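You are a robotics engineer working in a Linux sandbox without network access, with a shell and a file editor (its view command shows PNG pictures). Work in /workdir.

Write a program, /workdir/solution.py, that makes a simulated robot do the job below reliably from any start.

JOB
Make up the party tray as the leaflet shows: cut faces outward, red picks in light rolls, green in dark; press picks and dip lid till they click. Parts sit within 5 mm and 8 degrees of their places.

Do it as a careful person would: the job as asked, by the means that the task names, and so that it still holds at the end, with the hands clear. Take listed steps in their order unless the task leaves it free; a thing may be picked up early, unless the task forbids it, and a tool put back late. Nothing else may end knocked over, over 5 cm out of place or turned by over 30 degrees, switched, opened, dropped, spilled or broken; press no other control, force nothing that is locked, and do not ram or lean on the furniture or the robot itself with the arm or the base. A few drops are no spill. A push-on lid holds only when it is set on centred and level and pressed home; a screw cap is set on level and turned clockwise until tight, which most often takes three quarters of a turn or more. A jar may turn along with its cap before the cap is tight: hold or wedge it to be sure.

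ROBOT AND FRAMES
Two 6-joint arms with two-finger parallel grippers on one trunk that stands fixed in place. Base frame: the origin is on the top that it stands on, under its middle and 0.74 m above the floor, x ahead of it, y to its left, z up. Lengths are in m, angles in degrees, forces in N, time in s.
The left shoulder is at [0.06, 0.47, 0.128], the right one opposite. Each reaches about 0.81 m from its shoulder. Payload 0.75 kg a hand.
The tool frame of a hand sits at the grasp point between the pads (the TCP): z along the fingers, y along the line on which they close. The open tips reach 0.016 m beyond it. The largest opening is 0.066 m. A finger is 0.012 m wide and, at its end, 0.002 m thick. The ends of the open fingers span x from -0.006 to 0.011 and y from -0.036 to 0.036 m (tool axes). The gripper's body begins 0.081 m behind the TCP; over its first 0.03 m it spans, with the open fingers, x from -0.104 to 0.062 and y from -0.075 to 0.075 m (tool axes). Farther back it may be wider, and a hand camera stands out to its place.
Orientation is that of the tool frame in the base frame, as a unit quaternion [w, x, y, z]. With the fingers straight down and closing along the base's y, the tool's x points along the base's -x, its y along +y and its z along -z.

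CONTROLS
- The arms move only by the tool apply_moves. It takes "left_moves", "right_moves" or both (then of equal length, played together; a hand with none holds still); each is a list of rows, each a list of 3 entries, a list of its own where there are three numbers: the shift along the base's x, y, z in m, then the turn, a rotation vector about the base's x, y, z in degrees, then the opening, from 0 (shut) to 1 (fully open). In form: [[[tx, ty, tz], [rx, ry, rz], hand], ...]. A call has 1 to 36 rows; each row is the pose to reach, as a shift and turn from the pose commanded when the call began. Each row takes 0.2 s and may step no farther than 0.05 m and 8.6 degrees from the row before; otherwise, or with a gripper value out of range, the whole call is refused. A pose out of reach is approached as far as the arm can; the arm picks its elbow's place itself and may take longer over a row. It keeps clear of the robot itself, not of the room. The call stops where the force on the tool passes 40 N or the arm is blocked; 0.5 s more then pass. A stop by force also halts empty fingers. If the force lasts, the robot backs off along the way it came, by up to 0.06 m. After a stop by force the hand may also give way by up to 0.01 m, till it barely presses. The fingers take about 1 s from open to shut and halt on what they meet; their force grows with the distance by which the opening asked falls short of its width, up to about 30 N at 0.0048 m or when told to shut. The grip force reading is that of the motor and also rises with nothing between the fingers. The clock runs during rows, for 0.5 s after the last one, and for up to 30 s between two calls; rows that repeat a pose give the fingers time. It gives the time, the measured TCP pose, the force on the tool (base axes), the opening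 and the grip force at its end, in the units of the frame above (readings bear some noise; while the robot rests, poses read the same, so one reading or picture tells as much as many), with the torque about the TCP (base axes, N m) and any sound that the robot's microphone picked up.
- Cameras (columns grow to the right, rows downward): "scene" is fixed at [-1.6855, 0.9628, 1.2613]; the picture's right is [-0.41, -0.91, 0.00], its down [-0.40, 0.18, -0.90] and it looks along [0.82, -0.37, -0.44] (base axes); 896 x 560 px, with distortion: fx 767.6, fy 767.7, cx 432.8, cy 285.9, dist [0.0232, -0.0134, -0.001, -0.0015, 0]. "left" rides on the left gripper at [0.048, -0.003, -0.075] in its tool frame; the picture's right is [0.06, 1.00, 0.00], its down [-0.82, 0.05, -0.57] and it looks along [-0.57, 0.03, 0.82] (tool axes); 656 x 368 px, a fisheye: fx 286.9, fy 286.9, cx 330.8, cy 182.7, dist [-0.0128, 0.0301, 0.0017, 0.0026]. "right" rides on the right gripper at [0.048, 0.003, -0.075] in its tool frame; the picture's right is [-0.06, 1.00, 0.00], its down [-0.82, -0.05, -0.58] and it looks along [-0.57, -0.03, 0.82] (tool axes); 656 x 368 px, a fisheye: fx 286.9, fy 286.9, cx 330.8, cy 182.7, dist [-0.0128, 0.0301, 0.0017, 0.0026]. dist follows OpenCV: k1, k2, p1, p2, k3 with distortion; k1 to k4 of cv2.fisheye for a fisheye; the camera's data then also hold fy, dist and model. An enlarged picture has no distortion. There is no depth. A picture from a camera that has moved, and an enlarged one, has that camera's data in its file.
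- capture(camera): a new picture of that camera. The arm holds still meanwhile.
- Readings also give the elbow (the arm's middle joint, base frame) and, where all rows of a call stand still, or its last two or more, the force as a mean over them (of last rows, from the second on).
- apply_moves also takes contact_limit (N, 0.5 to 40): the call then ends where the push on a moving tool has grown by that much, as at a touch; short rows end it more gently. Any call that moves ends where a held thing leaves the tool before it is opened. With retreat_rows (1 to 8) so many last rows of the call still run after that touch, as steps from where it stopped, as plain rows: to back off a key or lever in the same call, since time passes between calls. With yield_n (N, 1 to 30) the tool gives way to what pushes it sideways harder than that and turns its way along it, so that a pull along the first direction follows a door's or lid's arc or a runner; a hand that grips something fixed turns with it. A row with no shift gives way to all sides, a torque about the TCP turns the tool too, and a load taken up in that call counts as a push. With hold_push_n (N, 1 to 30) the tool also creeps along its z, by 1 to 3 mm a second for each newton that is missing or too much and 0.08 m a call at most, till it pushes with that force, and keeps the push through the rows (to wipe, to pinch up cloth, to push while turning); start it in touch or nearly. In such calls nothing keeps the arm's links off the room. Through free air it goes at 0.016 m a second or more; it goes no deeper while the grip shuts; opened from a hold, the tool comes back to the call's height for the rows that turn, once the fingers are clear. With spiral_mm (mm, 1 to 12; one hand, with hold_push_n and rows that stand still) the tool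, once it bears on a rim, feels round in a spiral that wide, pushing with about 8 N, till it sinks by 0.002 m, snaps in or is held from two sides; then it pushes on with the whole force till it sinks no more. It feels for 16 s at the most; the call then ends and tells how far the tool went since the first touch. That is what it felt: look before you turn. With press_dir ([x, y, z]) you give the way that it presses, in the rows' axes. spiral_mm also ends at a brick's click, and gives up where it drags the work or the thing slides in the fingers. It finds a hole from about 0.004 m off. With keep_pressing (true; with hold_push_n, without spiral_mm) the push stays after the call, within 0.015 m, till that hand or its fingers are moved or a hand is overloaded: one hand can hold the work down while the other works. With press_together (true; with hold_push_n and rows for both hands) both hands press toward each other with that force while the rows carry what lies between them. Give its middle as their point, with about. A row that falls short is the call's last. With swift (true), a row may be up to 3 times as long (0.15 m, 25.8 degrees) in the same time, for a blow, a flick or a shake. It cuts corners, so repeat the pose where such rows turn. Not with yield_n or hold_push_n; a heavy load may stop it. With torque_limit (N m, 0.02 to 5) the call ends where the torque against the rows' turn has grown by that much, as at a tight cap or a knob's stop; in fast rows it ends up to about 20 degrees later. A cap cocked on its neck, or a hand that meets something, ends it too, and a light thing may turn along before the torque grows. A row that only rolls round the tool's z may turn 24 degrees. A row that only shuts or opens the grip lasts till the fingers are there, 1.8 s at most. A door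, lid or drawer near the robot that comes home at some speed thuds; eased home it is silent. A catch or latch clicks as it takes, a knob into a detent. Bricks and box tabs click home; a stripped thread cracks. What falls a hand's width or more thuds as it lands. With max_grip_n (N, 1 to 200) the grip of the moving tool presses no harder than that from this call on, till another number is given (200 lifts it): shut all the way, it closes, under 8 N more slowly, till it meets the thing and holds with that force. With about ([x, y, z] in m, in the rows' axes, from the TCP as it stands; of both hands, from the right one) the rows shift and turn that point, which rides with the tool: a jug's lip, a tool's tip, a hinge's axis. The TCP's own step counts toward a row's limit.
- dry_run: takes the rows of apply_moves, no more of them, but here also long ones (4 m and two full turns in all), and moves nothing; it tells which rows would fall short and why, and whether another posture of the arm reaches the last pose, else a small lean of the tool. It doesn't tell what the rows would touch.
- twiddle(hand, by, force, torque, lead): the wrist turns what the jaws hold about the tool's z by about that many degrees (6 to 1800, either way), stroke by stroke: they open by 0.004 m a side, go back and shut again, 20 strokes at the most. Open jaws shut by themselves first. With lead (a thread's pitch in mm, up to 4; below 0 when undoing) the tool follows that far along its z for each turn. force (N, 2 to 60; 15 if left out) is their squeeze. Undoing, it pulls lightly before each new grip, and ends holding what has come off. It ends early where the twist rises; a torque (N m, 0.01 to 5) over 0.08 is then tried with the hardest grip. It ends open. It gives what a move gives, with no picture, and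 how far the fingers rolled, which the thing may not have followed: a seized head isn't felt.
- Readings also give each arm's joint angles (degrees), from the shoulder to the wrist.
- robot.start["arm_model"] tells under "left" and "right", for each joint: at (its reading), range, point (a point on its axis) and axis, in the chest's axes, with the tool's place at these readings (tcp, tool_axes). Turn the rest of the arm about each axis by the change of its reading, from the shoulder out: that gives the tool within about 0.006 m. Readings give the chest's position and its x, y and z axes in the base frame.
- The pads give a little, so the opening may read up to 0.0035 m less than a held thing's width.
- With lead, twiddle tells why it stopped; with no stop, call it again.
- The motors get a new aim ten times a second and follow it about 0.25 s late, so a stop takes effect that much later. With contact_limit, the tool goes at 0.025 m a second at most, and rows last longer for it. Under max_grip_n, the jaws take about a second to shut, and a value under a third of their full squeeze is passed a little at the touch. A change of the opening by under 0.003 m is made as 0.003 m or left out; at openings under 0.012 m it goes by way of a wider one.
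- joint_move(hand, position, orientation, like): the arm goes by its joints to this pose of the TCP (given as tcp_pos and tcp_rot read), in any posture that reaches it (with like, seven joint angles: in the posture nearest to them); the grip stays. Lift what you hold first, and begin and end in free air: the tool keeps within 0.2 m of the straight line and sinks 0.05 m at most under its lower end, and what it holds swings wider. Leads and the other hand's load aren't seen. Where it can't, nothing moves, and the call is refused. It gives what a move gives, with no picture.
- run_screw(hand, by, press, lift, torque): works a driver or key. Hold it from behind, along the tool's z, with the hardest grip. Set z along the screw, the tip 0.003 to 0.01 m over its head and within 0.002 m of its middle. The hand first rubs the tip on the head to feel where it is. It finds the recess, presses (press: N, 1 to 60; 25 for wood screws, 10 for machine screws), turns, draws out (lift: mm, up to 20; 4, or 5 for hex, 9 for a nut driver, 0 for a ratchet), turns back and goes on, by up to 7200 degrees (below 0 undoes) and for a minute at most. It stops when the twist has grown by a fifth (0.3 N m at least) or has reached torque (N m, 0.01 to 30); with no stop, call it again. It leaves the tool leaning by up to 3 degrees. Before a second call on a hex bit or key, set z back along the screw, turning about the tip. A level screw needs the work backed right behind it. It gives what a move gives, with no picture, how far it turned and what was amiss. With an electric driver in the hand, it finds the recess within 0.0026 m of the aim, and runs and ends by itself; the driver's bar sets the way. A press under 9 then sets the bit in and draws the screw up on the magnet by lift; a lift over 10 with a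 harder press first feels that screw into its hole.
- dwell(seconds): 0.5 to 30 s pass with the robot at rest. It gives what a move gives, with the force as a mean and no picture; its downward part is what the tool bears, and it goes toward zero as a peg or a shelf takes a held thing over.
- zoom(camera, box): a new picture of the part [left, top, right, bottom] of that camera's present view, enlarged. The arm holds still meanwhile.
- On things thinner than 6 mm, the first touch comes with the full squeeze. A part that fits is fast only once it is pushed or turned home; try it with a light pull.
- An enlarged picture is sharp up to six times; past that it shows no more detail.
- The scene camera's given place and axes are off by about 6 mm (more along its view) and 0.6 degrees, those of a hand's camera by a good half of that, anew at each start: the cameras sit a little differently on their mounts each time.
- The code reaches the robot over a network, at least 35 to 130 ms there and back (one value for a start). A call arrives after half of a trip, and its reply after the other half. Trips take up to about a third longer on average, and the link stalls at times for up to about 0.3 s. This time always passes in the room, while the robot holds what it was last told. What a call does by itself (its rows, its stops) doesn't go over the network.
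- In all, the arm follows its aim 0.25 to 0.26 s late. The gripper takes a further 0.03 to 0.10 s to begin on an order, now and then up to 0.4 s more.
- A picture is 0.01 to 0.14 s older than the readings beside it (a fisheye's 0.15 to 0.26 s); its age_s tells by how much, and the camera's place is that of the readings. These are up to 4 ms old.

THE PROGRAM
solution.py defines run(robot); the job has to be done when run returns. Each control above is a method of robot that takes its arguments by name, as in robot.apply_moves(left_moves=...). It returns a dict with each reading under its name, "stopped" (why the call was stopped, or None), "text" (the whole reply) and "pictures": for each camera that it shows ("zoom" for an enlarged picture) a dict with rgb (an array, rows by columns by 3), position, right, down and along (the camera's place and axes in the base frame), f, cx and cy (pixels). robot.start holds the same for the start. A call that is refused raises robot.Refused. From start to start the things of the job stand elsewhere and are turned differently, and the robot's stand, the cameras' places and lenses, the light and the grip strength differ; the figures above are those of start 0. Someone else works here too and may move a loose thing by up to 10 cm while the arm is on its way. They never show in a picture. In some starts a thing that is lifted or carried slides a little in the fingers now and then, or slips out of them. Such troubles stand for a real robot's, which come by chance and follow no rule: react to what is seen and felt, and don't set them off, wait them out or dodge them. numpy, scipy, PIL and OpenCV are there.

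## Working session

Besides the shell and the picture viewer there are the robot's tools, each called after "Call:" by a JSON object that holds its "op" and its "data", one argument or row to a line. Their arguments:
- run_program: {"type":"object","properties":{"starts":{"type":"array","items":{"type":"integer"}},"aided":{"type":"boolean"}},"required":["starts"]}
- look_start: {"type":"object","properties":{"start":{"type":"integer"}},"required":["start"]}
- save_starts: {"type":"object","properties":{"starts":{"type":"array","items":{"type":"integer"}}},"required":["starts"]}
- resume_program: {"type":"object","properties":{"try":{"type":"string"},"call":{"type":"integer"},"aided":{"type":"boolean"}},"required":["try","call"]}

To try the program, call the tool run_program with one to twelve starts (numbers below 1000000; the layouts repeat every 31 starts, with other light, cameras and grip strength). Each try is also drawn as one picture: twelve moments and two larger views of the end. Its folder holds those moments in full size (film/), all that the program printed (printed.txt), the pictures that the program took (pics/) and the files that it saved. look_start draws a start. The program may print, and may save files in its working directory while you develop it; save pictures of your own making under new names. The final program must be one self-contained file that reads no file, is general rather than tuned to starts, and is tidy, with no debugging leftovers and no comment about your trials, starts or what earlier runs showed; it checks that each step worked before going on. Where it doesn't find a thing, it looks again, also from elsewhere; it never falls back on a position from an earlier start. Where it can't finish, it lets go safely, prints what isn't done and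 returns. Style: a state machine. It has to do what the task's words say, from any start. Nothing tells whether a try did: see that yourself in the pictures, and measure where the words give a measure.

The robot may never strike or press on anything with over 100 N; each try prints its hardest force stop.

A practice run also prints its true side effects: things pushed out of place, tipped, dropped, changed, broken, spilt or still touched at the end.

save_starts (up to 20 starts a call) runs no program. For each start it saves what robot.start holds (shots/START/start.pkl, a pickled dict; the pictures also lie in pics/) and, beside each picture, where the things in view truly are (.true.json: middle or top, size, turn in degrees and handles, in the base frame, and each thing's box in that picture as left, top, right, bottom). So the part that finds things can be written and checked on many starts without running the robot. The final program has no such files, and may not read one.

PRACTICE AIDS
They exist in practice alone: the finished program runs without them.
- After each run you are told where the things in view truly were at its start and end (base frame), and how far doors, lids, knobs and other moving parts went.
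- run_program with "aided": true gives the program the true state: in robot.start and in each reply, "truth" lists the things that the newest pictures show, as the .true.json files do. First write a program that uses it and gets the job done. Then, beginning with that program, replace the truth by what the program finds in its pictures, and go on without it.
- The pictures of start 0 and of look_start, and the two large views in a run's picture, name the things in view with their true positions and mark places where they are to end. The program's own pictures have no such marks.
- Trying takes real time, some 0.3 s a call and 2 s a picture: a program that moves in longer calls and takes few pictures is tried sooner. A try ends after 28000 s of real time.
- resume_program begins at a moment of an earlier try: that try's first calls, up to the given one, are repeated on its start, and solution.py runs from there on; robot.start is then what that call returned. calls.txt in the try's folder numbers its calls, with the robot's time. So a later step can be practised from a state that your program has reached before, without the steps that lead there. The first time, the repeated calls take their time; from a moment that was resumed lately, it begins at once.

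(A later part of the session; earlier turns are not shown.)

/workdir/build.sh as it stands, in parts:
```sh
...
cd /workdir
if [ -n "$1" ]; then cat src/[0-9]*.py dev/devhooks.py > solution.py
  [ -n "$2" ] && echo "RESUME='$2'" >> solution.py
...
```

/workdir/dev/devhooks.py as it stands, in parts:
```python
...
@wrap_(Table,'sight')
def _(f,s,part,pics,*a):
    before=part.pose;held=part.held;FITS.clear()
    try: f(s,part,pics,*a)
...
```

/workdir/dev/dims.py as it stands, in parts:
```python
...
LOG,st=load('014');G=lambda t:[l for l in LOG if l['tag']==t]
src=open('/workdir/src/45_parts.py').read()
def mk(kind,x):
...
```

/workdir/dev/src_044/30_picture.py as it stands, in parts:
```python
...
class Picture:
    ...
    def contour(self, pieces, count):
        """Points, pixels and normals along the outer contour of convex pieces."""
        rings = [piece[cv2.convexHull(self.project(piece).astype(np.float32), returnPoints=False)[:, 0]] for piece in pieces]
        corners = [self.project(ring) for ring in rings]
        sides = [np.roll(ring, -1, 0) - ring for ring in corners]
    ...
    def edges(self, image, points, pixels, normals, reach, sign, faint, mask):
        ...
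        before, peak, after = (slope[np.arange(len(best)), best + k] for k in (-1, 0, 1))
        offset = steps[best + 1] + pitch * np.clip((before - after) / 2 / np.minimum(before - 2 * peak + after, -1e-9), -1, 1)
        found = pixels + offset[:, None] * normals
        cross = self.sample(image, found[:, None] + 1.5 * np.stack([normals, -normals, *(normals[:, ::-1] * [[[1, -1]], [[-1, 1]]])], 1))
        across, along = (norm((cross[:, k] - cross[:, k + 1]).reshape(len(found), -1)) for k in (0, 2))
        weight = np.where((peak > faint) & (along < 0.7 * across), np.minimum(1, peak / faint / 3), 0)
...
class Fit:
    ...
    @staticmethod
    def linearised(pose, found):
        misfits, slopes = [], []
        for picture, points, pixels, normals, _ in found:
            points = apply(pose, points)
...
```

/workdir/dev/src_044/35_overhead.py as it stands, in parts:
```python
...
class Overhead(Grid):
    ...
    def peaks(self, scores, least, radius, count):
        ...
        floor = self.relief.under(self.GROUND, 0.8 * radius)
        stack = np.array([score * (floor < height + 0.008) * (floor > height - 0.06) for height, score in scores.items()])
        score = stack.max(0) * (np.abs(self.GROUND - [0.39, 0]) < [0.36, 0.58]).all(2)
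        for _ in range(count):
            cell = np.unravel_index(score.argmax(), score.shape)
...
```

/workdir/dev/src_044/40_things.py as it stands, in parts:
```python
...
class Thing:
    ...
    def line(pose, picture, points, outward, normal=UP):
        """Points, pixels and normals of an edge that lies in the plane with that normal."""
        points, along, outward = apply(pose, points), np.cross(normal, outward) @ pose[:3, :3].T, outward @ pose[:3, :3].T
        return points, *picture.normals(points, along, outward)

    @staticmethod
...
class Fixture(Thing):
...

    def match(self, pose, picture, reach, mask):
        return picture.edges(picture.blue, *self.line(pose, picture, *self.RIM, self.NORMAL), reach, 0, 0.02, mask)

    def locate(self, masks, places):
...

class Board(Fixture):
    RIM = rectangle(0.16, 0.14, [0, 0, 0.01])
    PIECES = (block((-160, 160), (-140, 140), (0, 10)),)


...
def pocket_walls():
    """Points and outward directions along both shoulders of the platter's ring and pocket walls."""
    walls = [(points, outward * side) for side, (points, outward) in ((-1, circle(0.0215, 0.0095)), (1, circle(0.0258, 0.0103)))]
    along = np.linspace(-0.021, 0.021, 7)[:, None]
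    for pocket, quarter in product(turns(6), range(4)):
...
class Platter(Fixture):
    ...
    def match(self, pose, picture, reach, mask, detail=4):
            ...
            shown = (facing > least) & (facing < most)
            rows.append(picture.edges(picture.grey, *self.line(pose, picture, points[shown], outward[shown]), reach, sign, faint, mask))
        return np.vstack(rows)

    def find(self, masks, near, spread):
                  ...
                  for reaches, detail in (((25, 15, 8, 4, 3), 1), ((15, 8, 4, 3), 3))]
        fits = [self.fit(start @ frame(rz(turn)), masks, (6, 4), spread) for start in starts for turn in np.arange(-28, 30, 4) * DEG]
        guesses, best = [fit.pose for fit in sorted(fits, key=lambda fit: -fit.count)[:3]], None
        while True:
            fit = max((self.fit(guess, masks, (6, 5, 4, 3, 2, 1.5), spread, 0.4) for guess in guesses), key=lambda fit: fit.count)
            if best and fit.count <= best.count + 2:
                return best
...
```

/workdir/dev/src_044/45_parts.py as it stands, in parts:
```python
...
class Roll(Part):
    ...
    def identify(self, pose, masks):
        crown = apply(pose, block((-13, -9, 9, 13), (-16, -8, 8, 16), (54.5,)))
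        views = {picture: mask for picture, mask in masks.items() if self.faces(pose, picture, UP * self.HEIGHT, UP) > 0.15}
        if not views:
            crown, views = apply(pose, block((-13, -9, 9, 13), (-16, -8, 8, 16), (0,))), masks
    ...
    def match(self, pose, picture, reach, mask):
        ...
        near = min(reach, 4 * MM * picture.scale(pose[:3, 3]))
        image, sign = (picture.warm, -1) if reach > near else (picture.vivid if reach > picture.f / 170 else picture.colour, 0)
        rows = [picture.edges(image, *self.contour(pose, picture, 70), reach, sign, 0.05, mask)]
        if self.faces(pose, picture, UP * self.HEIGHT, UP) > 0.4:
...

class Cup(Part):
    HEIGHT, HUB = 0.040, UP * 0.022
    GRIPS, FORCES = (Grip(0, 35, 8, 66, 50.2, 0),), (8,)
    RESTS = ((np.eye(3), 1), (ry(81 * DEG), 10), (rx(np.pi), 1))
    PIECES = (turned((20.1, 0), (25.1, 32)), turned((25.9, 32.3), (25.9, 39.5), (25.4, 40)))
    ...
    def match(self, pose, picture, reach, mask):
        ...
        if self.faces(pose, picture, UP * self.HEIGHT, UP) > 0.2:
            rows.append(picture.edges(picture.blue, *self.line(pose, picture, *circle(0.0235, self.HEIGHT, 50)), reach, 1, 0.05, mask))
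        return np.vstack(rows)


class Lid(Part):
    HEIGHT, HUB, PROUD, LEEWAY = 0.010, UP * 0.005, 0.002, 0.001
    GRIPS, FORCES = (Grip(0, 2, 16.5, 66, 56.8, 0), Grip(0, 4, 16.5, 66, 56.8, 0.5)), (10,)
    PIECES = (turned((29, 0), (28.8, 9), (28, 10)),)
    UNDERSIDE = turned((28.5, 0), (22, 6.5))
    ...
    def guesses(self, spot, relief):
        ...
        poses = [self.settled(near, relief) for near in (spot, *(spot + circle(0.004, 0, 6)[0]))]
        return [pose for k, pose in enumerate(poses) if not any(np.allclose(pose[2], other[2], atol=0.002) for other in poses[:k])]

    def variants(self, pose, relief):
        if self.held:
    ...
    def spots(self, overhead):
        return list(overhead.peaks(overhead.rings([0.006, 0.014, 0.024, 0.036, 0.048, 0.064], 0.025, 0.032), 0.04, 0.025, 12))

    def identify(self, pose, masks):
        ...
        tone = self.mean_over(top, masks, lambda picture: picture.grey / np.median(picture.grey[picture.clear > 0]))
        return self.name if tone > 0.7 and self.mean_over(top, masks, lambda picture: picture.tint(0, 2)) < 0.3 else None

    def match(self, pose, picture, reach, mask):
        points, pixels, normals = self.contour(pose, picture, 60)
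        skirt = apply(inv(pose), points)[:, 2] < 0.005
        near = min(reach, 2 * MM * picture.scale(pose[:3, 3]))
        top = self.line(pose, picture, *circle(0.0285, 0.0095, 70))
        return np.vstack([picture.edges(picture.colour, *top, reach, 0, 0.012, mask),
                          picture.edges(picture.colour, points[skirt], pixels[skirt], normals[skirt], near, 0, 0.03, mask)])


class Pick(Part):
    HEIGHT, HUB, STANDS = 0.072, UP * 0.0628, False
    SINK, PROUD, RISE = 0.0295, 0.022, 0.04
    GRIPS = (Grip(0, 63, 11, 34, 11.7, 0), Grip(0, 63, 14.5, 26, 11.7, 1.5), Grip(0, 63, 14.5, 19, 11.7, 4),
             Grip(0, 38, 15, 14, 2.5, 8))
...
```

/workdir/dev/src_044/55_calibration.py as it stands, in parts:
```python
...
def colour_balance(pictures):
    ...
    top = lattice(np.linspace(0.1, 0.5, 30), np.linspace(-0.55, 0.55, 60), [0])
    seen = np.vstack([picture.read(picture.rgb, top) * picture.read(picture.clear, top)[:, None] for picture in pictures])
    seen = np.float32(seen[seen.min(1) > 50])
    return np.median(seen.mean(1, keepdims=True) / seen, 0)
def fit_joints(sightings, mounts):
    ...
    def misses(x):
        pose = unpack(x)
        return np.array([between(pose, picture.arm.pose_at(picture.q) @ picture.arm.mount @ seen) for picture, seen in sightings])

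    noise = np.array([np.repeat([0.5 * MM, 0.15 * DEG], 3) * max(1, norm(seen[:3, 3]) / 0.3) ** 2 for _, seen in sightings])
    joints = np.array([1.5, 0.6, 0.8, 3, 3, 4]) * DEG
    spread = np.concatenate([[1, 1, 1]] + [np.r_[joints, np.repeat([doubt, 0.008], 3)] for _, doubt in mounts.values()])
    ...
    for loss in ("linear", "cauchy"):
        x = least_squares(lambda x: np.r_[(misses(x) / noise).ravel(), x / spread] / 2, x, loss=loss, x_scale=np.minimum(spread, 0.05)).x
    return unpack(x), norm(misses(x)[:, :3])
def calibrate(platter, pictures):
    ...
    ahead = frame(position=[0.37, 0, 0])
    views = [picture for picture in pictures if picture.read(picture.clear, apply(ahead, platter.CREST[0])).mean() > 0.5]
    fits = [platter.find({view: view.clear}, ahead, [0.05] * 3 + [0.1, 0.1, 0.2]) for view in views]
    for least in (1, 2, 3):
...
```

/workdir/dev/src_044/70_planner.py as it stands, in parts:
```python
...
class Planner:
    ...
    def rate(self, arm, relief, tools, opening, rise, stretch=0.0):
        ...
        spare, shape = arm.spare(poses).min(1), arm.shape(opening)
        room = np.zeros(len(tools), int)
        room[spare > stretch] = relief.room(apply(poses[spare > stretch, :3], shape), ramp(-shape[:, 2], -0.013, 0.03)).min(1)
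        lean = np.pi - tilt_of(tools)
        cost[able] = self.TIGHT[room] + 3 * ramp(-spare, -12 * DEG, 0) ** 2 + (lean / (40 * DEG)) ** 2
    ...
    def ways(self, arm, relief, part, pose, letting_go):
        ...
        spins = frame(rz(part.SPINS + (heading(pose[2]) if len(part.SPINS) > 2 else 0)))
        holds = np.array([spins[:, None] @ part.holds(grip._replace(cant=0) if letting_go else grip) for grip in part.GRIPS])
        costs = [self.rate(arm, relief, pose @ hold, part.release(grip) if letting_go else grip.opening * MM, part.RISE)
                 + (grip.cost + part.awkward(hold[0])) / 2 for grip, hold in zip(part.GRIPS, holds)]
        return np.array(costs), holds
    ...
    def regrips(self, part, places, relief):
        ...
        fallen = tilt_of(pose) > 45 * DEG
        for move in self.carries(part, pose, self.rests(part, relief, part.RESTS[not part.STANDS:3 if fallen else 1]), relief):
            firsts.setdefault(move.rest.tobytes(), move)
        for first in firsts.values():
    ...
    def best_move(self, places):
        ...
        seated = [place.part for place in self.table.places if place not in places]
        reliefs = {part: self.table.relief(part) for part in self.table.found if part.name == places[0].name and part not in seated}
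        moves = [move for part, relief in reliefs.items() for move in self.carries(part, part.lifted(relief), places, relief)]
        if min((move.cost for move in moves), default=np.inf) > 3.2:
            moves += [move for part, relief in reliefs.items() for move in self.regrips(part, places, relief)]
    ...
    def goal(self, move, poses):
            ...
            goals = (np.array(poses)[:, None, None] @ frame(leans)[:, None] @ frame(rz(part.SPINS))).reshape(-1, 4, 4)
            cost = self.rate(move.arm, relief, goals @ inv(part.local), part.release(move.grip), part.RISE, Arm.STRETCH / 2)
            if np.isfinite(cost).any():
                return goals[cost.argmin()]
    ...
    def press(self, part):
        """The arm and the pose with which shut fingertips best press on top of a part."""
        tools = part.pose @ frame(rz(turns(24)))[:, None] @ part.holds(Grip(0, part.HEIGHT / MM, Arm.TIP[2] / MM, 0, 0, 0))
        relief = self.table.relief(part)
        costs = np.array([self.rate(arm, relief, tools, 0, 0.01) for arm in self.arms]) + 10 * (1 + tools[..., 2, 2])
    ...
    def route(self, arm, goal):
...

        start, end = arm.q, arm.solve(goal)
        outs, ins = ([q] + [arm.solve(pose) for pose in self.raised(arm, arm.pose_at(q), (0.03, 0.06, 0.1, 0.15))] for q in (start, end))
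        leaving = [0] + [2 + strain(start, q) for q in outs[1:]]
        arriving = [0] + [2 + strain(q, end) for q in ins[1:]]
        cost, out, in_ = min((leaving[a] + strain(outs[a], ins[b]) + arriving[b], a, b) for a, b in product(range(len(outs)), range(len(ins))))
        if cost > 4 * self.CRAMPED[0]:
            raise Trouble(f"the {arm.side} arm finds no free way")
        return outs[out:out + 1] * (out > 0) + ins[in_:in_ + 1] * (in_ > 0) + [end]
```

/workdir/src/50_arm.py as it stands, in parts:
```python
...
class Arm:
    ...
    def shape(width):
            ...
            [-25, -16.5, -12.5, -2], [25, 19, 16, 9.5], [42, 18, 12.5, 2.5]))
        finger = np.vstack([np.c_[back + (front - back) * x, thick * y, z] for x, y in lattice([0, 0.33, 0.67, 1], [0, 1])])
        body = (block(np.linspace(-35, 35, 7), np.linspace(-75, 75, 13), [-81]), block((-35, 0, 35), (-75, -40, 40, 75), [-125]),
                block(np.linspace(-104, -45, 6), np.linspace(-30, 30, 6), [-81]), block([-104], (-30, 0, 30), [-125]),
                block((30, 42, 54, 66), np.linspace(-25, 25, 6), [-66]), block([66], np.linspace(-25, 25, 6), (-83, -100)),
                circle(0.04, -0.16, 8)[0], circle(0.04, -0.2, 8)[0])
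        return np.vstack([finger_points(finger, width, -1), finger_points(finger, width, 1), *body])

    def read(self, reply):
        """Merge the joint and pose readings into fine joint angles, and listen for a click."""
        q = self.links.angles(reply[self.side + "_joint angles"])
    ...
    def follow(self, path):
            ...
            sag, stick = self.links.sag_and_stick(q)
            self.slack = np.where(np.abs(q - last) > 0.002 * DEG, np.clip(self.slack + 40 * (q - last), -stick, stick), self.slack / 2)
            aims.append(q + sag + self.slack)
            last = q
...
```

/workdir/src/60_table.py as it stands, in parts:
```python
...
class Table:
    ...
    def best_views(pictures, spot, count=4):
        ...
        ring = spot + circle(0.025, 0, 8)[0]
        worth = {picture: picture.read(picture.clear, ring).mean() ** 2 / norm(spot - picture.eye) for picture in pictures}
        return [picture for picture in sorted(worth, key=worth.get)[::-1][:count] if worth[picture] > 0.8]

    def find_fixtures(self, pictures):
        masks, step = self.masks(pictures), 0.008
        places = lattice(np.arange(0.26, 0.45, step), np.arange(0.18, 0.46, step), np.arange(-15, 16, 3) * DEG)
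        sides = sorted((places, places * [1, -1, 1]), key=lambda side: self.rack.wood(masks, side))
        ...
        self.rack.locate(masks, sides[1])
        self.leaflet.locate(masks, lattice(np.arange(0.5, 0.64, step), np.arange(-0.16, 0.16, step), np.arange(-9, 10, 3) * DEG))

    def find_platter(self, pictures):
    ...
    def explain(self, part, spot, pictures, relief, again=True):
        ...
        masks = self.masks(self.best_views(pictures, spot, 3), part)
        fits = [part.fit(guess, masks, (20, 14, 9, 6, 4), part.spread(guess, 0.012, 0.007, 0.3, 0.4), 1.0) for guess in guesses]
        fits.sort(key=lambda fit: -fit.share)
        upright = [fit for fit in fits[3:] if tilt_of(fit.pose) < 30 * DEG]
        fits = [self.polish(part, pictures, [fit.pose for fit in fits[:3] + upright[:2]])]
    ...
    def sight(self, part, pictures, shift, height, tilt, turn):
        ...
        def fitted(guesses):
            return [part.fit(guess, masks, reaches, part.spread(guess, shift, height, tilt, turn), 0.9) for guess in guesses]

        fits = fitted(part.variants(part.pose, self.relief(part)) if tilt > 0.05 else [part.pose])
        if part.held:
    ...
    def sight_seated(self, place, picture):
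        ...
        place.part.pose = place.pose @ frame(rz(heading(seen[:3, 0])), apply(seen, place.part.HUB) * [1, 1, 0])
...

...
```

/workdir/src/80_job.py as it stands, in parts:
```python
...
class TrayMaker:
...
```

```bash
cd /workdir && rm -rf dev/src_045pre && cp -r src dev/src_045pre && python3 - <<'E'
exec(open('/workdir/dev/ed.py').read())
f='src/30_picture.py'
sub(f,'''        rings = [piece[cv2.convexHull(self.project(piece).astype(np.float32), returnPoints=False)[:, 0]] for piece in pieces]
''','''        rings = [piece[cv2.convexHull(np.float32(self.project(piece)), returnPoints=False)[:, 0]] for piece in pieces]
''')
sub(f,'''        offset = steps[best + 1] + pitch * np.clip((before - after) / 2 / np.minimum(before - 2 * peak + after, -1e-9), -1, 1)
        found = pixels + offset[:, None] * normals
        cross = self.sample(image, found[:, None] + 1.5 * np.stack([normals, -normals, *(normals[:, ::-1] * [[[1, -1]], [[-1, 1]]])], 1))
''','''        vertex = np.clip((before - after) / 2 / np.minimum(before - 2 * peak + after, -1e-9), -1, 1)
        found = pixels + (steps[best + 1] + pitch * vertex)[:, None] * normals
        tangents = normals[:, ::-1] * [1, -1]
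        cross = self.sample(image, found[:, None] + 1.5 * np.stack([normals, -normals, tangents, -tangents], 1))
''')
sub(f,'''    def linearised(pose, found):
''','''    def linearised(pose, found):
        """How many pixels each edge is off along its normal, and how that changes with a nudge."""
''')
f='src/35_overhead.py'
sub(f,'''        stack = np.array([score * (floor < height + 0.008) * (floor > height - 0.06) for height, score in scores.items()])
''','''        stack = np.array([score * (floor < height + 0.008) * (floor > height - 0.06)
                          for height, score in scores.items()])
''')
f='src/40_things.py'
sub(f,'''        points, along, outward = apply(pose, points), np.cross(normal, outward) @ pose[:3, :3].T, outward @ pose[:3, :3].T
        return points, *picture.normals(points, along, outward)
''','''        points, axes = apply(pose, points), pose[:3, :3].T
        return points, *picture.normals(points, np.cross(normal, outward) @ axes, outward @ axes)
''')
sub(f,'''    walls = [(points, outward * side) for side, (points, outward) in ((-1, circle(0.0215, 0.0095)), (1, circle(0.0258, 0.0103)))]
''','''    inner, outward = circle(0.0215, 0.0095)
    walls = [(inner, -outward), circle(0.0258, 0.0103)]
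''')
sub(f,'''            rows.append(picture.edges(picture.grey, *self.line(pose, picture, points[shown], outward[shown]), reach, sign, faint, mask))
''','''            line = self.line(pose, picture, points[shown], outward[shown])
            rows.append(picture.edges(picture.grey, *line, reach, sign, faint, mask))
''')
sub(f,'''        fits = [self.fit(start @ frame(rz(turn)), masks, (6, 4), spread) for start in starts for turn in np.arange(-28, 30, 4) * DEG]
''','''        fits = [self.fit(start @ frame(rz(turn)), masks, (6, 4), spread)
                for start in starts for turn in np.arange(-28, 30, 4) * DEG]
''')
sub(f,'''            fit = max((self.fit(guess, masks, (6, 5, 4, 3, 2, 1.5), spread, 0.4) for guess in guesses), key=lambda fit: fit.count)
''','''            fits = [self.fit(guess, masks, (6, 5, 4, 3, 2, 1.5), spread, 0.4) for guess in guesses]
            fit = max(fits, key=lambda fit: fit.count)
''')
sub(f,'''class Board(Fixture):
''','''class Board(Fixture):
    """A cutting board."""

''')
f='src/45_parts.py'
sub(f,'''        views = {picture: mask for picture, mask in masks.items() if self.faces(pose, picture, UP * self.HEIGHT, UP) > 0.15}
''','''        views = {view: mask for view, mask in masks.items() if self.faces(pose, view, UP * self.HEIGHT, UP) > 0.15}
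''')
sub(f,'''    def match(self, pose, picture, reach, mask):
        if self.base is picture.arm:''','''    def match(self, pose, picture, reach, mask):
        """Edges of the outline, the hole, the crumb and the lettuce; a held roll is a little squashed."""
        if self.base is picture.arm:''')
sub(f,'''        image, sign = (picture.warm, -1) if reach > near else (picture.vivid if reach > picture.f / 170 else picture.colour, 0)
''','''        if reach > near:
            image, sign = picture.warm, -1
        else:
            image, sign = picture.vivid if reach > picture.f / 170 else picture.colour, 0
''')
sub(f,'''class Cup(Part):
''','''class Cup(Part):
    """The tapered cup with the yellow dip; it is held by its rim."""

''')
sub(f,'''            rows.append(picture.edges(picture.blue, *self.line(pose, picture, *circle(0.0235, self.HEIGHT, 50)), reach, 1, 0.05, mask))
''','''            mouth = self.line(pose, picture, *circle(0.0235, self.HEIGHT, 50))
            rows.append(picture.edges(picture.blue, *mouth, reach, 1, 0.05, mask))
''')
sub(f,'''class Lid(Part):
''','''class Lid(Part):
    """The pale push-on lid of the cup; it is held by its skirt."""

''')
sub(f,'''        return [pose for k, pose in enumerate(poses) if not any(np.allclose(pose[2], other[2], atol=0.002) for other in poses[:k])]
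''','''        return [pose for k, pose in enumerate(poses)
                if not any(np.allclose(pose[2], other[2], atol=0.002) for other in poses[:k])]
''')
sub(f,'''        return list(overhead.peaks(overhead.rings([0.006, 0.014, 0.024, 0.036, 0.048, 0.064], 0.025, 0.032), 0.04, 0.025, 12))
''','''        maps = overhead.rings([0.006, 0.014, 0.024, 0.036, 0.048, 0.064], 0.025, 0.032)
        return list(overhead.peaks(maps, 0.04, 0.025, 12))
''')
sub(f,'''        return self.name if tone > 0.7 and self.mean_over(top, masks, lambda picture: picture.tint(0, 2)) < 0.3 else None
''','''        warm = self.mean_over(top, masks, lambda picture: picture.tint(0, 2))
        return self.name if tone > 0.7 and warm < 0.3 else None
''')
sub(f,'''        skirt = apply(inv(pose), points)[:, 2] < 0.005
''','''        low = apply(inv(pose), points)[:, 2] < 0.005
''')
sub(f,'points[skirt], pixels[skirt], normals[skirt]','points[low], pixels[low], normals[low]')
sub(f,'''class Pick(Part):
''','''class Pick(Part):
    """A thin stick with a coloured bead on top; it stands only in the rack or in a roll."""

''')
f='src/50_arm.py'
sub(f,'''        finger = np.vstack([np.c_[back + (front - back) * x, thick * y, z] for x, y in lattice([0, 0.33, 0.67, 1], [0, 1])])
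        body = (block(np.linspace(-35, 35, 7), np.linspace(-75, 75, 13), [-81]), block((-35, 0, 35), (-75, -40, 40, 75), [-125]),
                block(np.linspace(-104, -45, 6), np.linspace(-30, 30, 6), [-81]), block([-104], (-30, 0, 30), [-125]),
                block((30, 42, 54, 66), np.linspace(-25, 25, 6), [-66]), block([66], np.linspace(-25, 25, 6), (-83, -100)),
''','''        finger = np.vstack([np.c_[back + (front - back) * x, thick * y, z]
                            for x, y in lattice([0, 0.33, 0.67, 1], [0, 1])])
        body = (block(np.linspace(-35, 35, 7), np.linspace(-75, 75, 13), [-81]),
                block((-35, 0, 35), (-75, -40, 40, 75), [-125]),
                block(np.linspace(-104, -45, 6), np.linspace(-30, 30, 6), [-81]),
                block([-104], (-30, 0, 30), [-125]),
                block((30, 42, 54, 66), np.linspace(-25, 25, 6), [-66]),
                block([66], np.linspace(-25, 25, 6), (-83, -100)),
''')
sub(f,'''            self.slack = np.where(np.abs(q - last) > 0.002 * DEG, np.clip(self.slack + 40 * (q - last), -stick, stick), self.slack / 2)
''','''            moving = np.abs(q - last) > 0.002 * DEG
            self.slack = np.where(moving, np.clip(self.slack + 40 * (q - last), -stick, stick), self.slack / 2)
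''')
f='src/55_calibration.py'
sub(f,'''    seen = np.vstack([picture.read(picture.rgb, top) * picture.read(picture.clear, top)[:, None] for picture in pictures])
''','''    seen = np.vstack([view.read(view.rgb, top) * view.read(view.clear, top)[:, None] for view in pictures])
''')
sub(f,'''        return np.array([between(pose, picture.arm.pose_at(picture.q) @ picture.arm.mount @ seen) for picture, seen in sightings])

    noise = np.array([np.repeat([0.5 * MM, 0.15 * DEG], 3) * max(1, norm(seen[:3, 3]) / 0.3) ** 2 for _, seen in sightings])
''','''        return np.array([between(pose, view.arm.pose_at(view.q) @ view.arm.mount @ seen) for view, seen in sightings])

    def residuals(x):
        return np.r_[(misses(x) / noise).ravel(), x / spread] / 2

    noise = np.outer([max(1, norm(seen[:3, 3]) / 0.3) ** 2 for _, seen in sightings], np.repeat([MM / 2, 0.15 * DEG], 3))
''')
sub(f,'''    noise = np.outer([max(1, norm(seen[:3, 3]) / 0.3) ** 2 for _, seen in sightings], np.repeat([MM / 2, 0.15 * DEG], 3))
''','''    ranges = np.array([norm(seen[:3, 3]) for _, seen in sightings])
    noise = np.outer(np.maximum(1, ranges / 0.3) ** 2, np.repeat([0.5 * MM, 0.15 * DEG], 3))
''')
sub(f,'least_squares(lambda x: np.r_[(misses(x) / noise).ravel(), x / spread] / 2, x,','least_squares(residuals, x,')
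sub(f,'''    views = [picture for picture in pictures if picture.read(picture.clear, apply(ahead, platter.CREST[0])).mean() > 0.5]
''','''    views = [view for view in pictures if view.read(view.clear, apply(ahead, platter.CREST[0])).mean() > 0.5]
''')
f='src/60_table.py'
sub(f,'''        worth = {picture: picture.read(picture.clear, ring).mean() ** 2 / norm(spot - picture.eye) for picture in pictures}
        return [picture for picture in sorted(worth, key=worth.get)[::-1][:count] if worth[picture] > 0.8]
''','''        worth = {view: view.read(view.clear, ring).mean() ** 2 / norm(spot - view.eye) for view in pictures}
        return [view for view in sorted(worth, key=worth.get)[::-1][:count] if worth[view] > 0.8]
''')
sub(f,'''    def find_fixtures(self, pictures):
''','''    def find_fixtures(self, pictures):
        """Find the boards to either side of the platter and the leaflet behind it."""
''')
sub(f,'''        self.leaflet.locate(masks, lattice(np.arange(0.5, 0.64, step), np.arange(-0.16, 0.16, step), np.arange(-9, 10, 3) * DEG))
''','''        behind = lattice(np.arange(0.5, 0.64, step), np.arange(-0.16, 0.16, step), np.arange(-9, 10, 3) * DEG)
        self.leaflet.locate(masks, behind)
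''')
sub(f,'''        fits = [part.fit(guess, masks, (20, 14, 9, 6, 4), part.spread(guess, 0.012, 0.007, 0.3, 0.4), 1.0) for guess in guesses]
''','''        fits = [part.fit(guess, masks, (20, 14, 9, 6, 4), part.spread(guess, 0.012, 0.007, 0.3, 0.4), 1.0)
                for guess in guesses]
''')
sub(f,'''            return [part.fit(guess, masks, reaches, part.spread(guess, shift, height, tilt, turn), 0.9) for guess in guesses]
''','''            return [part.fit(guess, masks, reaches, part.spread(guess, shift, height, tilt, turn), 0.9)
                    for guess in guesses]
''')
sub(f,'''            guesses = shifted(self.platter.level, lattice(*[(-size, 0, size)] * 3)[::2]) if fit.share < 0.93 else ()
            fit = max([fit] + [self.platter.fit(guess, masks, (3, 2, 1.5), spread, 0.7) for guess in guesses], key=lambda fit: fit.share)
''','''            if fit.share < 0.93:
                guesses = shifted(self.platter.level, lattice(*[(-size, 0, size)] * 3)[::2])
                fits = [self.platter.fit(guess, masks, (3, 2, 1.5), spread, 0.7) for guess in guesses]
                fit = max([fit, *fits], key=lambda fit: fit.share)
''')
f='src/70_planner.py'
sub(f,'''        room = np.zeros(len(tools), int)
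        room[spare > stretch] = relief.room(apply(poses[spare > stretch, :3], shape), ramp(-shape[:, 2], -0.013, 0.03)).min(1)
''','''        room, reached = np.zeros(len(tools), int), spare > stretch
        room[reached] = relief.room(apply(poses[reached, :3], shape), ramp(-shape[:, 2], -0.013, 0.03)).min(1)
''')
sub(f,'''        holds = np.array([spins[:, None] @ part.holds(grip._replace(cant=0) if letting_go else grip) for grip in part.GRIPS])
''','''        holds = np.array([spins[:, None] @ part.holds(grip._replace(cant=0) if letting_go else grip)
                          for grip in part.GRIPS])
''')
sub(f,'''        for move in self.carries(part, pose, self.rests(part, relief, part.RESTS[not part.STANDS:3 if fallen else 1]), relief):
''','''        stops = self.rests(part, relief, part.RESTS[not part.STANDS:3 if fallen else 1])
        for move in self.carries(part, pose, stops, relief):
''')
sub(f,'''        reliefs = {part: self.table.relief(part) for part in self.table.found if part.name == places[0].name and part not in seated}
        moves = [move for part, relief in reliefs.items() for move in self.carries(part, part.lifted(relief), places, relief)]
''','''        loose = [part for part in self.table.found if part.name == places[0].name and part not in seated]
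        reliefs = {part: self.table.relief(part) for part in loose}
        moves = [move for part, relief in reliefs.items()
                 for move in self.carries(part, part.lifted(relief), places, relief)]
''')
sub(f,'''            cost = self.rate(move.arm, relief, goals @ inv(part.local), part.release(move.grip), part.RISE, Arm.STRETCH / 2)
''','''            tools = goals @ inv(part.local)
            cost = self.rate(move.arm, relief, tools, part.release(move.grip), part.RISE, Arm.STRETCH / 2)
''')
sub(f,'''        tools = part.pose @ frame(rz(turns(24)))[:, None] @ part.holds(Grip(0, part.HEIGHT / MM, Arm.TIP[2] / MM, 0, 0, 0))
''','''        on_top = Grip(turn=0, height=part.HEIGHT / MM, depth=Arm.TIP[2] / MM, opening=0, width=0, cost=0)
        tools = part.pose @ frame(rz(turns(24)))[:, None] @ part.holds(on_top)
''')
sub(f,'''        start, end = arm.q, arm.solve(goal)
        outs, ins = ([q] + [arm.solve(pose) for pose in self.raised(arm, arm.pose_at(q), (0.03, 0.06, 0.1, 0.15))] for q in (start, end))
''','''        start, end = arm.q, arm.solve(goal)
        outs, ins = ([q] + [arm.solve(pose) for pose in self.raised(arm, arm.pose_at(q), (0.03, 0.06, 0.1, 0.15))]
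                     for q in (start, end))
''')
sub(f,'''        cost, out, in_ = min((leaving[a] + strain(outs[a], ins[b]) + arriving[b], a, b) for a, b in product(range(len(outs)), range(len(ins))))
''','''        cost, out, in_ = min((leaving[a] + strain(outs[a], ins[b]) + arriving[b], a, b)
                             for a, b in product(range(len(outs)), range(len(ins))))
''')
f='src/80_job.py'
sub(f,'''        state = State.CALIBRATE
        while state not in (State.DONE, State.GIVE_UP):
            try:
                state = getattr(self, state.name.lower())()
''','''        steps = {State.CALIBRATE: self.calibrate, State.SURVEY: self.survey, State.CHOOSE: self.choose,
                 State.APPROACH: self.approach, State.GRASP: self.grasp, State.CARRY: self.carry,
                 State.LINE_UP: self.line_up, State.SET_DOWN: self.set_down, State.PRESS: self.press,
                 State.CHECK: self.check, State.INSPECT: self.inspect, State.RECOVER: self.recover,
                 State.LAY_DOWN: self.lay_down}
        state = State.CALIBRATE
        while state not in (State.DONE, State.GIVE_UP):
            try:
                state = steps[state]()
''')
sub(f,'''            left = Counter(place.name for place in self.pending)
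            print(f"Not done: {', '.join(f'{count} x {name}' for name, count in left.items()) or 'the last check'} ({self.reason}).")
''','''            left = [f"{count} x {name}" for name, count in Counter(place.name for place in self.pending).items()]
            print(f"Not done: {', '.join(left) or 'the last check'} ({self.reason}).")
''')
sub(f,'''        return shifted((self.place.pose if self.place else self.move.rest) @ self.goal, UP * height) @ inv(self.part.local)
''','''        return shifted(self.target @ self.goal, UP * height) @ inv(self.part.local)
''')
sub(f,'''    # Getting about
''','''    @property
    def target(self):
        """The pose of the place, or else of the spot on the table, that the part is on its way to."""
        return self.place.pose if self.place else self.move.rest

    # Getting about
''')
sub(f,'''        pose = self.place.pose if self.place else self.move.rest
        goal = self.planner.goal(self.move, [pose])
        self.goal = None if goal is None else inv(pose) @ goal
''','''        goal = self.planner.goal(self.move, [self.target])
        self.goal = None if goal is None else inv(self.target) @ goal
''')
for name,doc in dict(
    calibrate='Photograph the table with both hands, and learn from the platter where the hands truly are.',
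    survey='Find everything on the table; if something is missing, look again from elsewhere.',
    choose='Decide on the next step in the order of the leaflet.',
    approach='Come up to the part in two stages, looking each time whether it is still there.',
    grasp='Grip the part, make sure by the opening that it is between the fingers, and lift it.',
    carry='Bring the part over its place, and see how it sits in the fingers.',
    line_up='Hover just above the place, and correct until a picture shows the part right over it.',
    set_down='Lower the part into its place and let go.',
    press='Press a lid or a pick home with the shut fingertips, listening for its click.').items():
    sub(f,f'    def {name}(self):\n',f'    def {name}(self):\n        """{doc}"""\n')
sub(f,'pictures[-1:], 0.6 * leeway, 0.003, 0.07, 0.1)','pictures[-1:], shift=0.6 * leeway, height=0.003, tilt=0.07, turn=0.1)')
sub(f,'pictures, 0.002, 0.002, 0.04, 0.05)','pictures, shift=0.002, height=0.002, tilt=0.04, turn=0.05)')
sub(f,'()], 0.004, 0.004, 0.1, 0.04)','()], shift=0.004, height=0.004, tilt=0.1, turn=0.04)')
sub(f,'()], 0.002, 0.002, 0.04, 0.03)','()], shift=0.002, height=0.002, tilt=0.04, turn=0.03)')
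sub(f,'()], 0.002, 0.002, 0.03, 0.03)','()], shift=0.002, height=0.002, tilt=0.03, turn=0.03)')
sub(f,'pictures, 0.003, 0.002, 0.06, 0.06)','pictures, shift=0.003, height=0.002, tilt=0.06, turn=0.06)')
sub('src/60_table.py','[picture], 0.002, 0.0008, 0.008, 0.04)','[picture], shift=0.002, height=0.0008, tilt=0.008, turn=0.04)')
E
./build.sh; awk 'length>120{print FILENAME":"FNR": "$0}' src/[0-9]*.py; python3 -m pyflakes solution.py 2>&1 | head; python3 -m pycodestyle --version 2>&1 | head -1; python3 - <<'E'
import json,glob,numpy as np
R={}
for n in range(31):
    seen={}
    for f in glob.glob(f'/workdir/shots/{n}/pics/*.true.json'):
        t=json.load(open(f))
        for x in (t if isinstance(t,list) else t.get('things',[])):
            seen[x['name']]=x
    for k,x in seen.items():
        if any(w in k for w in('board','leaflet','platter','card')): R.setdefault(k,[]).append(x)
for k,v in R.items():
    print(k,len(v),{a:(np.min([x[a] for x in v],0).round(3).tolist(),np.max([x[a] for x in v],0).round(3).tolist()) for a in v[0] if a in('centre','middle','top','turn','yaw')})
E
```

```text
python3.13: No module named pyflakes
python3.13: No module named pycodestyle
party platter 31 {'centre': ([0.353, -0.074, 0.008], [0.39, 0.037, 0.008]), 'yaw': (-95.0, -83.0)}
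cutting board 31 {'centre': ([0.328, -0.41, 0.005], [0.375, 0.364, 0.016]), 'yaw': (-99.0, -85.0)}
leaflet 8 {'centre': ([0.646, -0.06, 0.133], [0.651, 0.051, 0.133]), 'yaw': (-92.0, -89.0)}
```

```bash
cd /workdir && python3 - <<'E'
exec(open('/workdir/dev/ed.py').read())
sub('dev/devhooks.py','''def _(f,s,part,pics,*a):
''','''def _(f,s,part,pics,*a,**k):
    a=a+tuple(k.values())
''')
E
./build.sh && OMP_NUM_THREADS=1 python3 dev/k6.py $(ls dev/cache/tour_* | sed 's/.*tour_//;s/.pkl//' | sort -n | sed -n '3p') 49_0; ./build.sh dev; tail -3 solution.py
```

```text
3_0 48 s [0.08 0.38]
49_0 50 s [0.18 0.39] dark roll [-16.   6.   4.] 1/0 dark roll [-14.   1.   1.] 10/11
    P('XXXXX DROP',s.part.name,s.part.pose[:3,3].round(3))
    arm.open(min(arm.width+.012,.066));arm.opening=0.0
    raise Stopped('dropped on purpose')
```

Call:
{"op": "run_program", "data": {
  "starts": [80,81,82,83,84]
}}

```text
start 80: the program ran to its end; ended at 1058 s after 506 calls; force stops 0; side effects: none; picture: runs/045_start80/film.png
truly, at the start (base frame, m): party platter middle [0.381, -0.068, 0.008], turned -93.0 degrees; ham hoagie portion middle [0.157, 0.284, 0.034], turned 118.0 degrees; turkey hoagie portion middle [0.406, 0.435, 0.033], turned -36.0 degrees; ham hoagie portion middle [0.461, 0.191, 0.038], turned -149.0 degrees; turkey hoagie portion middle [0.271, 0.219, 0.038], turned -37.0 degrees; ham hoagie portion middle [0.15, 0.188, 0.028], turned 151.0 degrees; turkey hoagie portion middle [0.536, 0.371, 0.028], turned 50.0 degrees; honey mustard dip middle [0.383, -0.329, 0.03], turned 26.0 degrees; bead pick middle [0.47, -0.28, 0.046], turned -90.0 degrees; bead pick middle [0.471, -0.322, 0.046], turned -90.0 degrees; bead pick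 middle [0.471, -0.406, 0.046], turned -90.0 degrees; bead pick middle [0.471, -0.364, 0.046], turned -90.0 degrees; bead pick middle [0.471, -0.448, 0.046], turned -90.0 degrees; bead pick middle [0.471, -0.49, 0.046], turned -90.0 degrees; dip lid middle [0.237, -0.488, 0.015], turned 0.0 degrees; cutting board middle [0.355, -0.384, 0.016], turned -90.0 degrees
truly, at the end (base frame, m): party platter middle [0.381, -0.068, 0.008], turned -93.0 degrees; ham hoagie portion middle [0.422, -0.144, 0.032], turned 27.0 degrees; turkey hoagie portion middle [0.334, -0.143, 0.032], turned 146.0 degrees; ham hoagie portion middle [0.293, -0.064, 0.032], turned 86.0 degrees; turkey hoagie portion middle [0.344, 0.012, 0.032], turned 27.0 degrees; ham hoagie portion middle [0.43, 0.006, 0.032], turned -33.0 degrees; turkey hoagie portion middle [0.47, -0.072, 0.032], turned -94.0 degrees; honey mustard dip middle [0.382, -0.067, 0.024], turned 13.0 degrees; bead pick middle [0.43, 0.006, 0.066], turned -111.0 degrees; bead pick middle [0.344, 0.012, 0.066], turned 83.0 degrees; bead pick middle [0.293, -0.064, 0.066], turned -118.0 degrees; bead pick middle [0.47, -0.072, 0.066], turned -42.0 degrees; bead pick middle [0.422, -0.144, 0.066], turned 107.0 degrees; bead pick middle [0.334, -0.143, 0.066], turned -151.0 degrees; dip lid middle [0.382, -0.067, 0.042], turned 54.0 degrees; cutting board middle [0.356, -0.384, 0.016], turned -90.0 degrees

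start 81: the program ran to its end; ended at 876 s after 436 calls; force stops 0; side effects: none; picture: runs/045_start81/film.png
truly, at the start (base frame, m): party platter middle [0.372, -0.026, 0.008], turned -89.0 degrees; ham hoagie portion middle [0.494, 0.309, 0.038], turned 1.0 degrees; turkey hoagie portion middle [0.29, 0.398, 0.038], turned 174.0 degrees; ham hoagie portion middle [0.47, 0.424, 0.038], turned -109.0 degrees; turkey hoagie portion middle [0.177, 0.317, 0.028], turned 170.0 degrees; ham hoagie portion middle [0.362, 0.21, 0.038], turned 54.0 degrees; turkey hoagie portion middle [0.577, 0.246, 0.028], turned 79.0 degrees; honey mustard dip middle [0.197, -0.391, 0.03], turned 51.0 degrees; bead pick middle [0.471, -0.265, 0.046], turned -99.0 degrees; bead pick middle [0.465, -0.306, 0.046], turned -99.0 degrees; bead pick middle [0.452, -0.389, 0.046], turned -99.0 degrees; bead pick middle [0.459, -0.348, 0.046], turned -99.0 degrees; bead pick middle [0.446, -0.431, 0.046], turned -99.0 degrees; bead pick middle [0.44, -0.473, 0.046], turned -99.0 degrees; dip lid middle [0.353, -0.497, 0.014], turned -62.0 degrees; cutting board middle [0.37, 0.305, 0.005], turned -90.0 degrees
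truly, at the end (base frame, m): party platter middle [0.372, -0.025, 0.008], turned -89.0 degrees; ham hoagie portion middle [0.417, -0.1, 0.032], turned -149.0 degrees; turkey hoagie portion middle [0.327, 0.049, 0.032], turned 31.0 degrees; ham hoagie portion middle [0.284, -0.027, 0.032], turned 90.0 degrees; turkey hoagie portion middle [0.327, -0.1, 0.032], turned -29.0 degrees; ham hoagie portion middle [0.416, 0.05, 0.032], turned -29.0 degrees; turkey hoagie portion middle [0.461, -0.026, 0.032], turned 90.0 degrees; honey mustard dip middle [0.372, -0.024, 0.024], turned -99.0 degrees; bead pick middle [0.416, 0.05, 0.066], turned -119.0 degrees; bead pick middle [0.327, 0.049, 0.066], turned -29.0 degrees; bead pick middle [0.417, -0.1, 0.066], turned 140.0 degrees; bead pick middle [0.327, -0.1, 0.066], turned 62.0 degrees; bead pick middle [0.284, -0.027, 0.066], turned -50.0 degrees; bead pick middle [0.461, -0.026, 0.066], turned -27.0 degrees; dip lid middle [0.372, -0.024, 0.042], turned -164.0 degrees; cutting board middle [0.342, -0.35, 0.016], turned -99.0 degrees

start 82: the program ran to its end; ended at 967 s after 486 calls; force stops 0; side effects: none; picture: runs/045_start82/film.png
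truly, at the start (base frame, m): party platter middle [0.374, -0.074, 0.008], turned -83.0 degrees; ham hoagie portion middle [0.525, 0.305, 0.033], turned -2.0 degrees; turkey hoagie portion middle [0.388, 0.355, 0.038], turned 99.0 degrees; ham hoagie portion middle [0.239, 0.38, 0.038], turned -25.0 degrees; turkey hoagie portion middle [0.202, 0.24, 0.038], turned 117.0 degrees; ham hoagie portion middle [0.313, 0.21, 0.038], turned 78.0 degrees; turkey hoagie portion middle [0.409, 0.178, 0.038], turned -176.0 degrees; honey mustard dip middle [0.401, -0.434, 0.03], turned 110.0 degrees; bead pick middle [0.465, -0.297, 0.046], turned -88.0 degrees; bead pick middle [0.474, -0.507, 0.046], turned -88.0 degrees; dip lid middle [0.264, -0.458, 0.015], turned 94.0 degrees; cutting board middle [0.341, 0.264, 0.005], turned -95.0 degrees; cutting board middle [0.354, -0.406, 0.016], turned -88.0 degrees; leaflet middle [0.65, -0.06, 0.133], turned -90.0 degrees
truly, at the end (base frame, m): party platter middle [0.374, -0.074, 0.008], turned -83.0 degrees; ham hoagie portion middle [0.428, -0.142, 0.032], turned -143.0 degrees; turkey hoagie portion middle [0.46, -0.065, 0.032], turned 97.0 degrees; ham hoagie portion middle [0.409, 0.005, 0.032], turned -23.0 degrees; turkey hoagie portion middle [0.343, -0.154, 0.032], turned 157.0 degrees; ham hoagie portion middle [0.286, -0.087, 0.032], turned 98.0 degrees; turkey hoagie portion middle [0.323, -0.005, 0.032], turned -143.0 degrees; honey mustard dip middle [0.374, -0.073, 0.024], turned -73.0 degrees; bead pick middle [0.409, 0.005, 0.066], turned -100.0 degrees; bead pick middle [0.46, -0.065, 0.066], turned -9.0 degrees; bead pick middle [0.428, -0.142, 0.066], turned -56.0 degrees; bead pick middle [0.343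, -0.154, 0.066], turned -18.0 degrees; bead pick middle [0.286, -0.087, 0.066], turned -110.0 degrees; bead pick middle [0.323, -0.005, 0.066], turned -138.0 degrees; dip lid middle [0.374, -0.073, 0.042], turned 83.0 degrees; cutting board middle [0.354, -0.406, 0.016], turned -88.0 degrees

start 83: the program ran to its end; ended at 1079 s after 502 calls; force stops 0; side effects: none; picture: runs/045_start83/film.png
truly, at the start (base frame, m): party platter middle [0.376, 0.006, 0.008], turned -89.0 degrees; ham hoagie portion middle [0.35, 0.492, 0.033], turned -65.0 degrees; turkey hoagie portion middle [0.401, 0.352, 0.038], turned -114.0 degrees; ham hoagie portion middle [0.21, 0.458, 0.038], turned -10.0 degrees; turkey hoagie portion middle [0.209, 0.304, 0.038], turned 0.0 degrees; ham hoagie portion middle [0.577, 0.244, 0.028], turned -88.0 degrees; turkey hoagie portion middle [0.496, 0.406, 0.038], turned 178.0 degrees; honey mustard dip middle [0.452, -0.521, 0.02], turned -153.0 degrees; bead pick middle [0.474, -0.256, 0.046], turned -96.0 degrees; bead pick middle [0.47, -0.298, 0.046], turned -96.0 degrees; bead pick middle [0.461, -0.381, 0.046], turned -96.0 degrees; bead pick middle [0.465, -0.339, 0.046], turned -96.0 degrees; bead pick middle [0.457, -0.423, 0.046], turned -96.0 degrees; bead pick middle [0.453, -0.465, 0.046], turned -96.0 degrees; dip lid middle [0.412, -0.283, 0.015], turned 57.0 degrees; cutting board middle [0.354, 0.324, 0.005], turned -95.0 degrees
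truly, at the end (base frame, m): party platter middle [0.376, 0.006, 0.008], turned -89.0 degrees; ham hoagie portion middle [0.42, 0.082, 0.032], turned 151.0 degrees; turkey hoagie portion middle [0.337, -0.072, 0.032], turned -29.0 degrees; ham hoagie portion middle [0.289, 0.006, 0.032], turned 91.0 degrees; turkey hoagie portion middle [0.331, 0.082, 0.032], turned -150.0 degrees; ham hoagie portion middle [0.423, -0.067, 0.032], turned -149.0 degrees; turkey hoagie portion middle [0.466, 0.009, 0.032], turned -89.0 degrees; honey mustard dip middle [0.377, 0.007, 0.024], turned 58.0 degrees; bead pick middle [0.42, 0.082, 0.066], turned -113.0 degrees; bead pick middle [0.466, 0.009, 0.066], turned -76.0 degrees; bead pick middle [0.423, -0.067, 0.066], turned -31.0 degrees; bead pick middle [0.337, -0.072, 0.066], turned 1.0 degrees; bead pick middle [0.289, 0.006, 0.066], turned 44.0 degrees; bead pick middle [0.331, 0.082, 0.066], turned -47.0 degrees; dip lid middle [0.377, 0.007, 0.042], turned -164.0 degrees; cutting board middle [0.349, -0.348, 0.016], turned -96.0 degrees

start 84: the program ran to its end; ended at 862 s after 437 calls; force stops 0; side effects: none; picture: runs/045_start84/film.png
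truly, at the start (base frame, m): party platter middle [0.39, -0.01, 0.008], turned -90.0 degrees; ham hoagie portion middle [0.237, 0.405, 0.038], turned 2.0 degrees; turkey hoagie portion middle [0.432, 0.477, 0.034], turned 47.0 degrees; ham hoagie portion middle [0.557, 0.384, 0.033], turned 71.0 degrees; turkey hoagie portion middle [0.396, 0.248, 0.038], turned -62.0 degrees; ham hoagie portion middle [0.194, 0.06, 0.028], turned -89.0 degrees; turkey hoagie portion middle [0.483, 0.22, 0.038], turned -16.0 degrees; honey mustard dip middle [0.507, -0.392, 0.026], turned -89.0 degrees; bead pick middle [0.456, -0.24, 0.046], turned -93.0 degrees; bead pick middle [0.453, -0.282, 0.046], turned -93.0 degrees; bead pick middle [0.449, -0.366, 0.046], turned -93.0 degrees; bead pick middle [0.451, -0.324, 0.046], turned -93.0 degrees; dip lid middle [0.264, -0.441, 0.015], turned 21.0 degrees; cutting board middle [0.361, 0.318, 0.005], turned -97.0 degrees; cutting board middle [0.335, -0.338, 0.016], turned -93.0 degrees; leaflet middle [0.65, -0.01, 0.133], turned -90.0 degrees
truly, at the end (base frame, m): party platter middle [0.39, -0.011, 0.008], turned -90.0 degrees; ham hoagie portion middle [0.436, 0.064, 0.032], turned -30.0 degrees; turkey hoagie portion middle [0.348, -0.088, 0.032], turned -30.0 degrees; ham hoagie portion middle [0.437, -0.087, 0.032], turned 30.0 degrees; turkey hoagie portion middle [0.48, -0.012, 0.032], turned 90.0 degrees; ham hoagie portion middle [0.304, -0.013, 0.032], turned -90.0 degrees; turkey hoagie portion middle [0.348, 0.064, 0.032], turned 30.0 degrees; honey mustard dip middle [0.391, -0.009, 0.024], turned -77.0 degrees; bead pick middle [0.437, -0.087, 0.066], turned 18.0 degrees; bead pick middle [0.348, 0.064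, 0.066], turned -124.0 degrees; bead pick middle [0.304, -0.013, 0.066], turned 6.0 degrees; bead pick middle [0.48, -0.012, 0.066], turned -74.0 degrees; bead pick middle [0.436, 0.064, 0.066], turned -125.0 degrees; bead pick middle [0.348, -0.088, 0.066], turned 107.0 degrees; dip lid middle [0.391, -0.009, 0.042], turned 22.0 degrees; cutting board middle [0.335, -0.338, 0.016], turned -93.0 degrees
```

```bash
cd /workdir && bash dev/sum.sh 045 | grep -v "dry "; ls runs/045_start83; head -c 600 runs/045_start83/calls.txt
```

```text
--- 045_start80 snaps 7 END 506 1057.5 1162 544 MB  
--- 045_start81 snaps 7 END 436 876.0 974 558 MB  
--- 045_start82 snaps 7 END 486 966.5 1108 546 MB  
--- 045_start83 snaps 7 END 502 1078.5 1183 571 MB  
!!!!! SETBACK #111 the light roll is not seen where it should be
===== #196 light roll left at [0.668, 0.241, 0.036] tilt 4 grip 4 lean 25 cost 9.4 place [0.15, 0.0, 0.0]
--- 045_start84 snaps 7 END 437 862.0 1001 545 MB  
calls.txt
ckpt_105.pkl
ckpt_111.pkl
ckpt_145.pkl
ckpt_168.pkl
ckpt_196.pkl
ckpt_220.pkl
ckpt_246.pkl
ckpt_272.pkl
ckpt_296.pkl
ckpt_324.pkl
ckpt_336.pkl
ckpt_36.pkl
ckpt_363.pkl
ckpt_385.pkl
ckpt_410.pkl
ckpt_434.pkl
ckpt_460.pkl
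ckpt_491.pkl
ckpt_501.pkl
ckpt_62.pkl
ckpt_86.pkl
film
film.png
log.pkl
out.txt
pics
printed.txt
sent.pkl
solution.py
texts.txt
1 4.9 s apply_moves
2 6.7 s apply_moves
3 12.3 s apply_moves
4 15.4 s apply_moves
5 15.7 s zoom
6 19.0 s apply_moves
7 19.3 s zoom
8 24.6 s apply_moves
9 24.9 s zoom
10 30.5 s apply_moves
11 30.9 s zoom
12 34.3 s apply_moves
13 34.6 s zoom
14 37.7 s apply_moves
15 38.0 s zoom
16 41.6 s apply_moves
17 42.0 s zoom
18 47.1 s apply_moves
19 47.5 s zoom
20 54.0 s apply_moves
21 57.0 s apply_moves
22 57.4 s zoom
23 60.6 s apply_moves
24 61.0 s zoom
25 66.2 s apply_moves
26 66.5 s zoom
27 72.2 s apply_moves
28 72.5 s zoom
29 76.0 s apply_moves
30 76.3 s zoom
31 79.4 s apply_moves
32 79.7 s zoom
33 83
```

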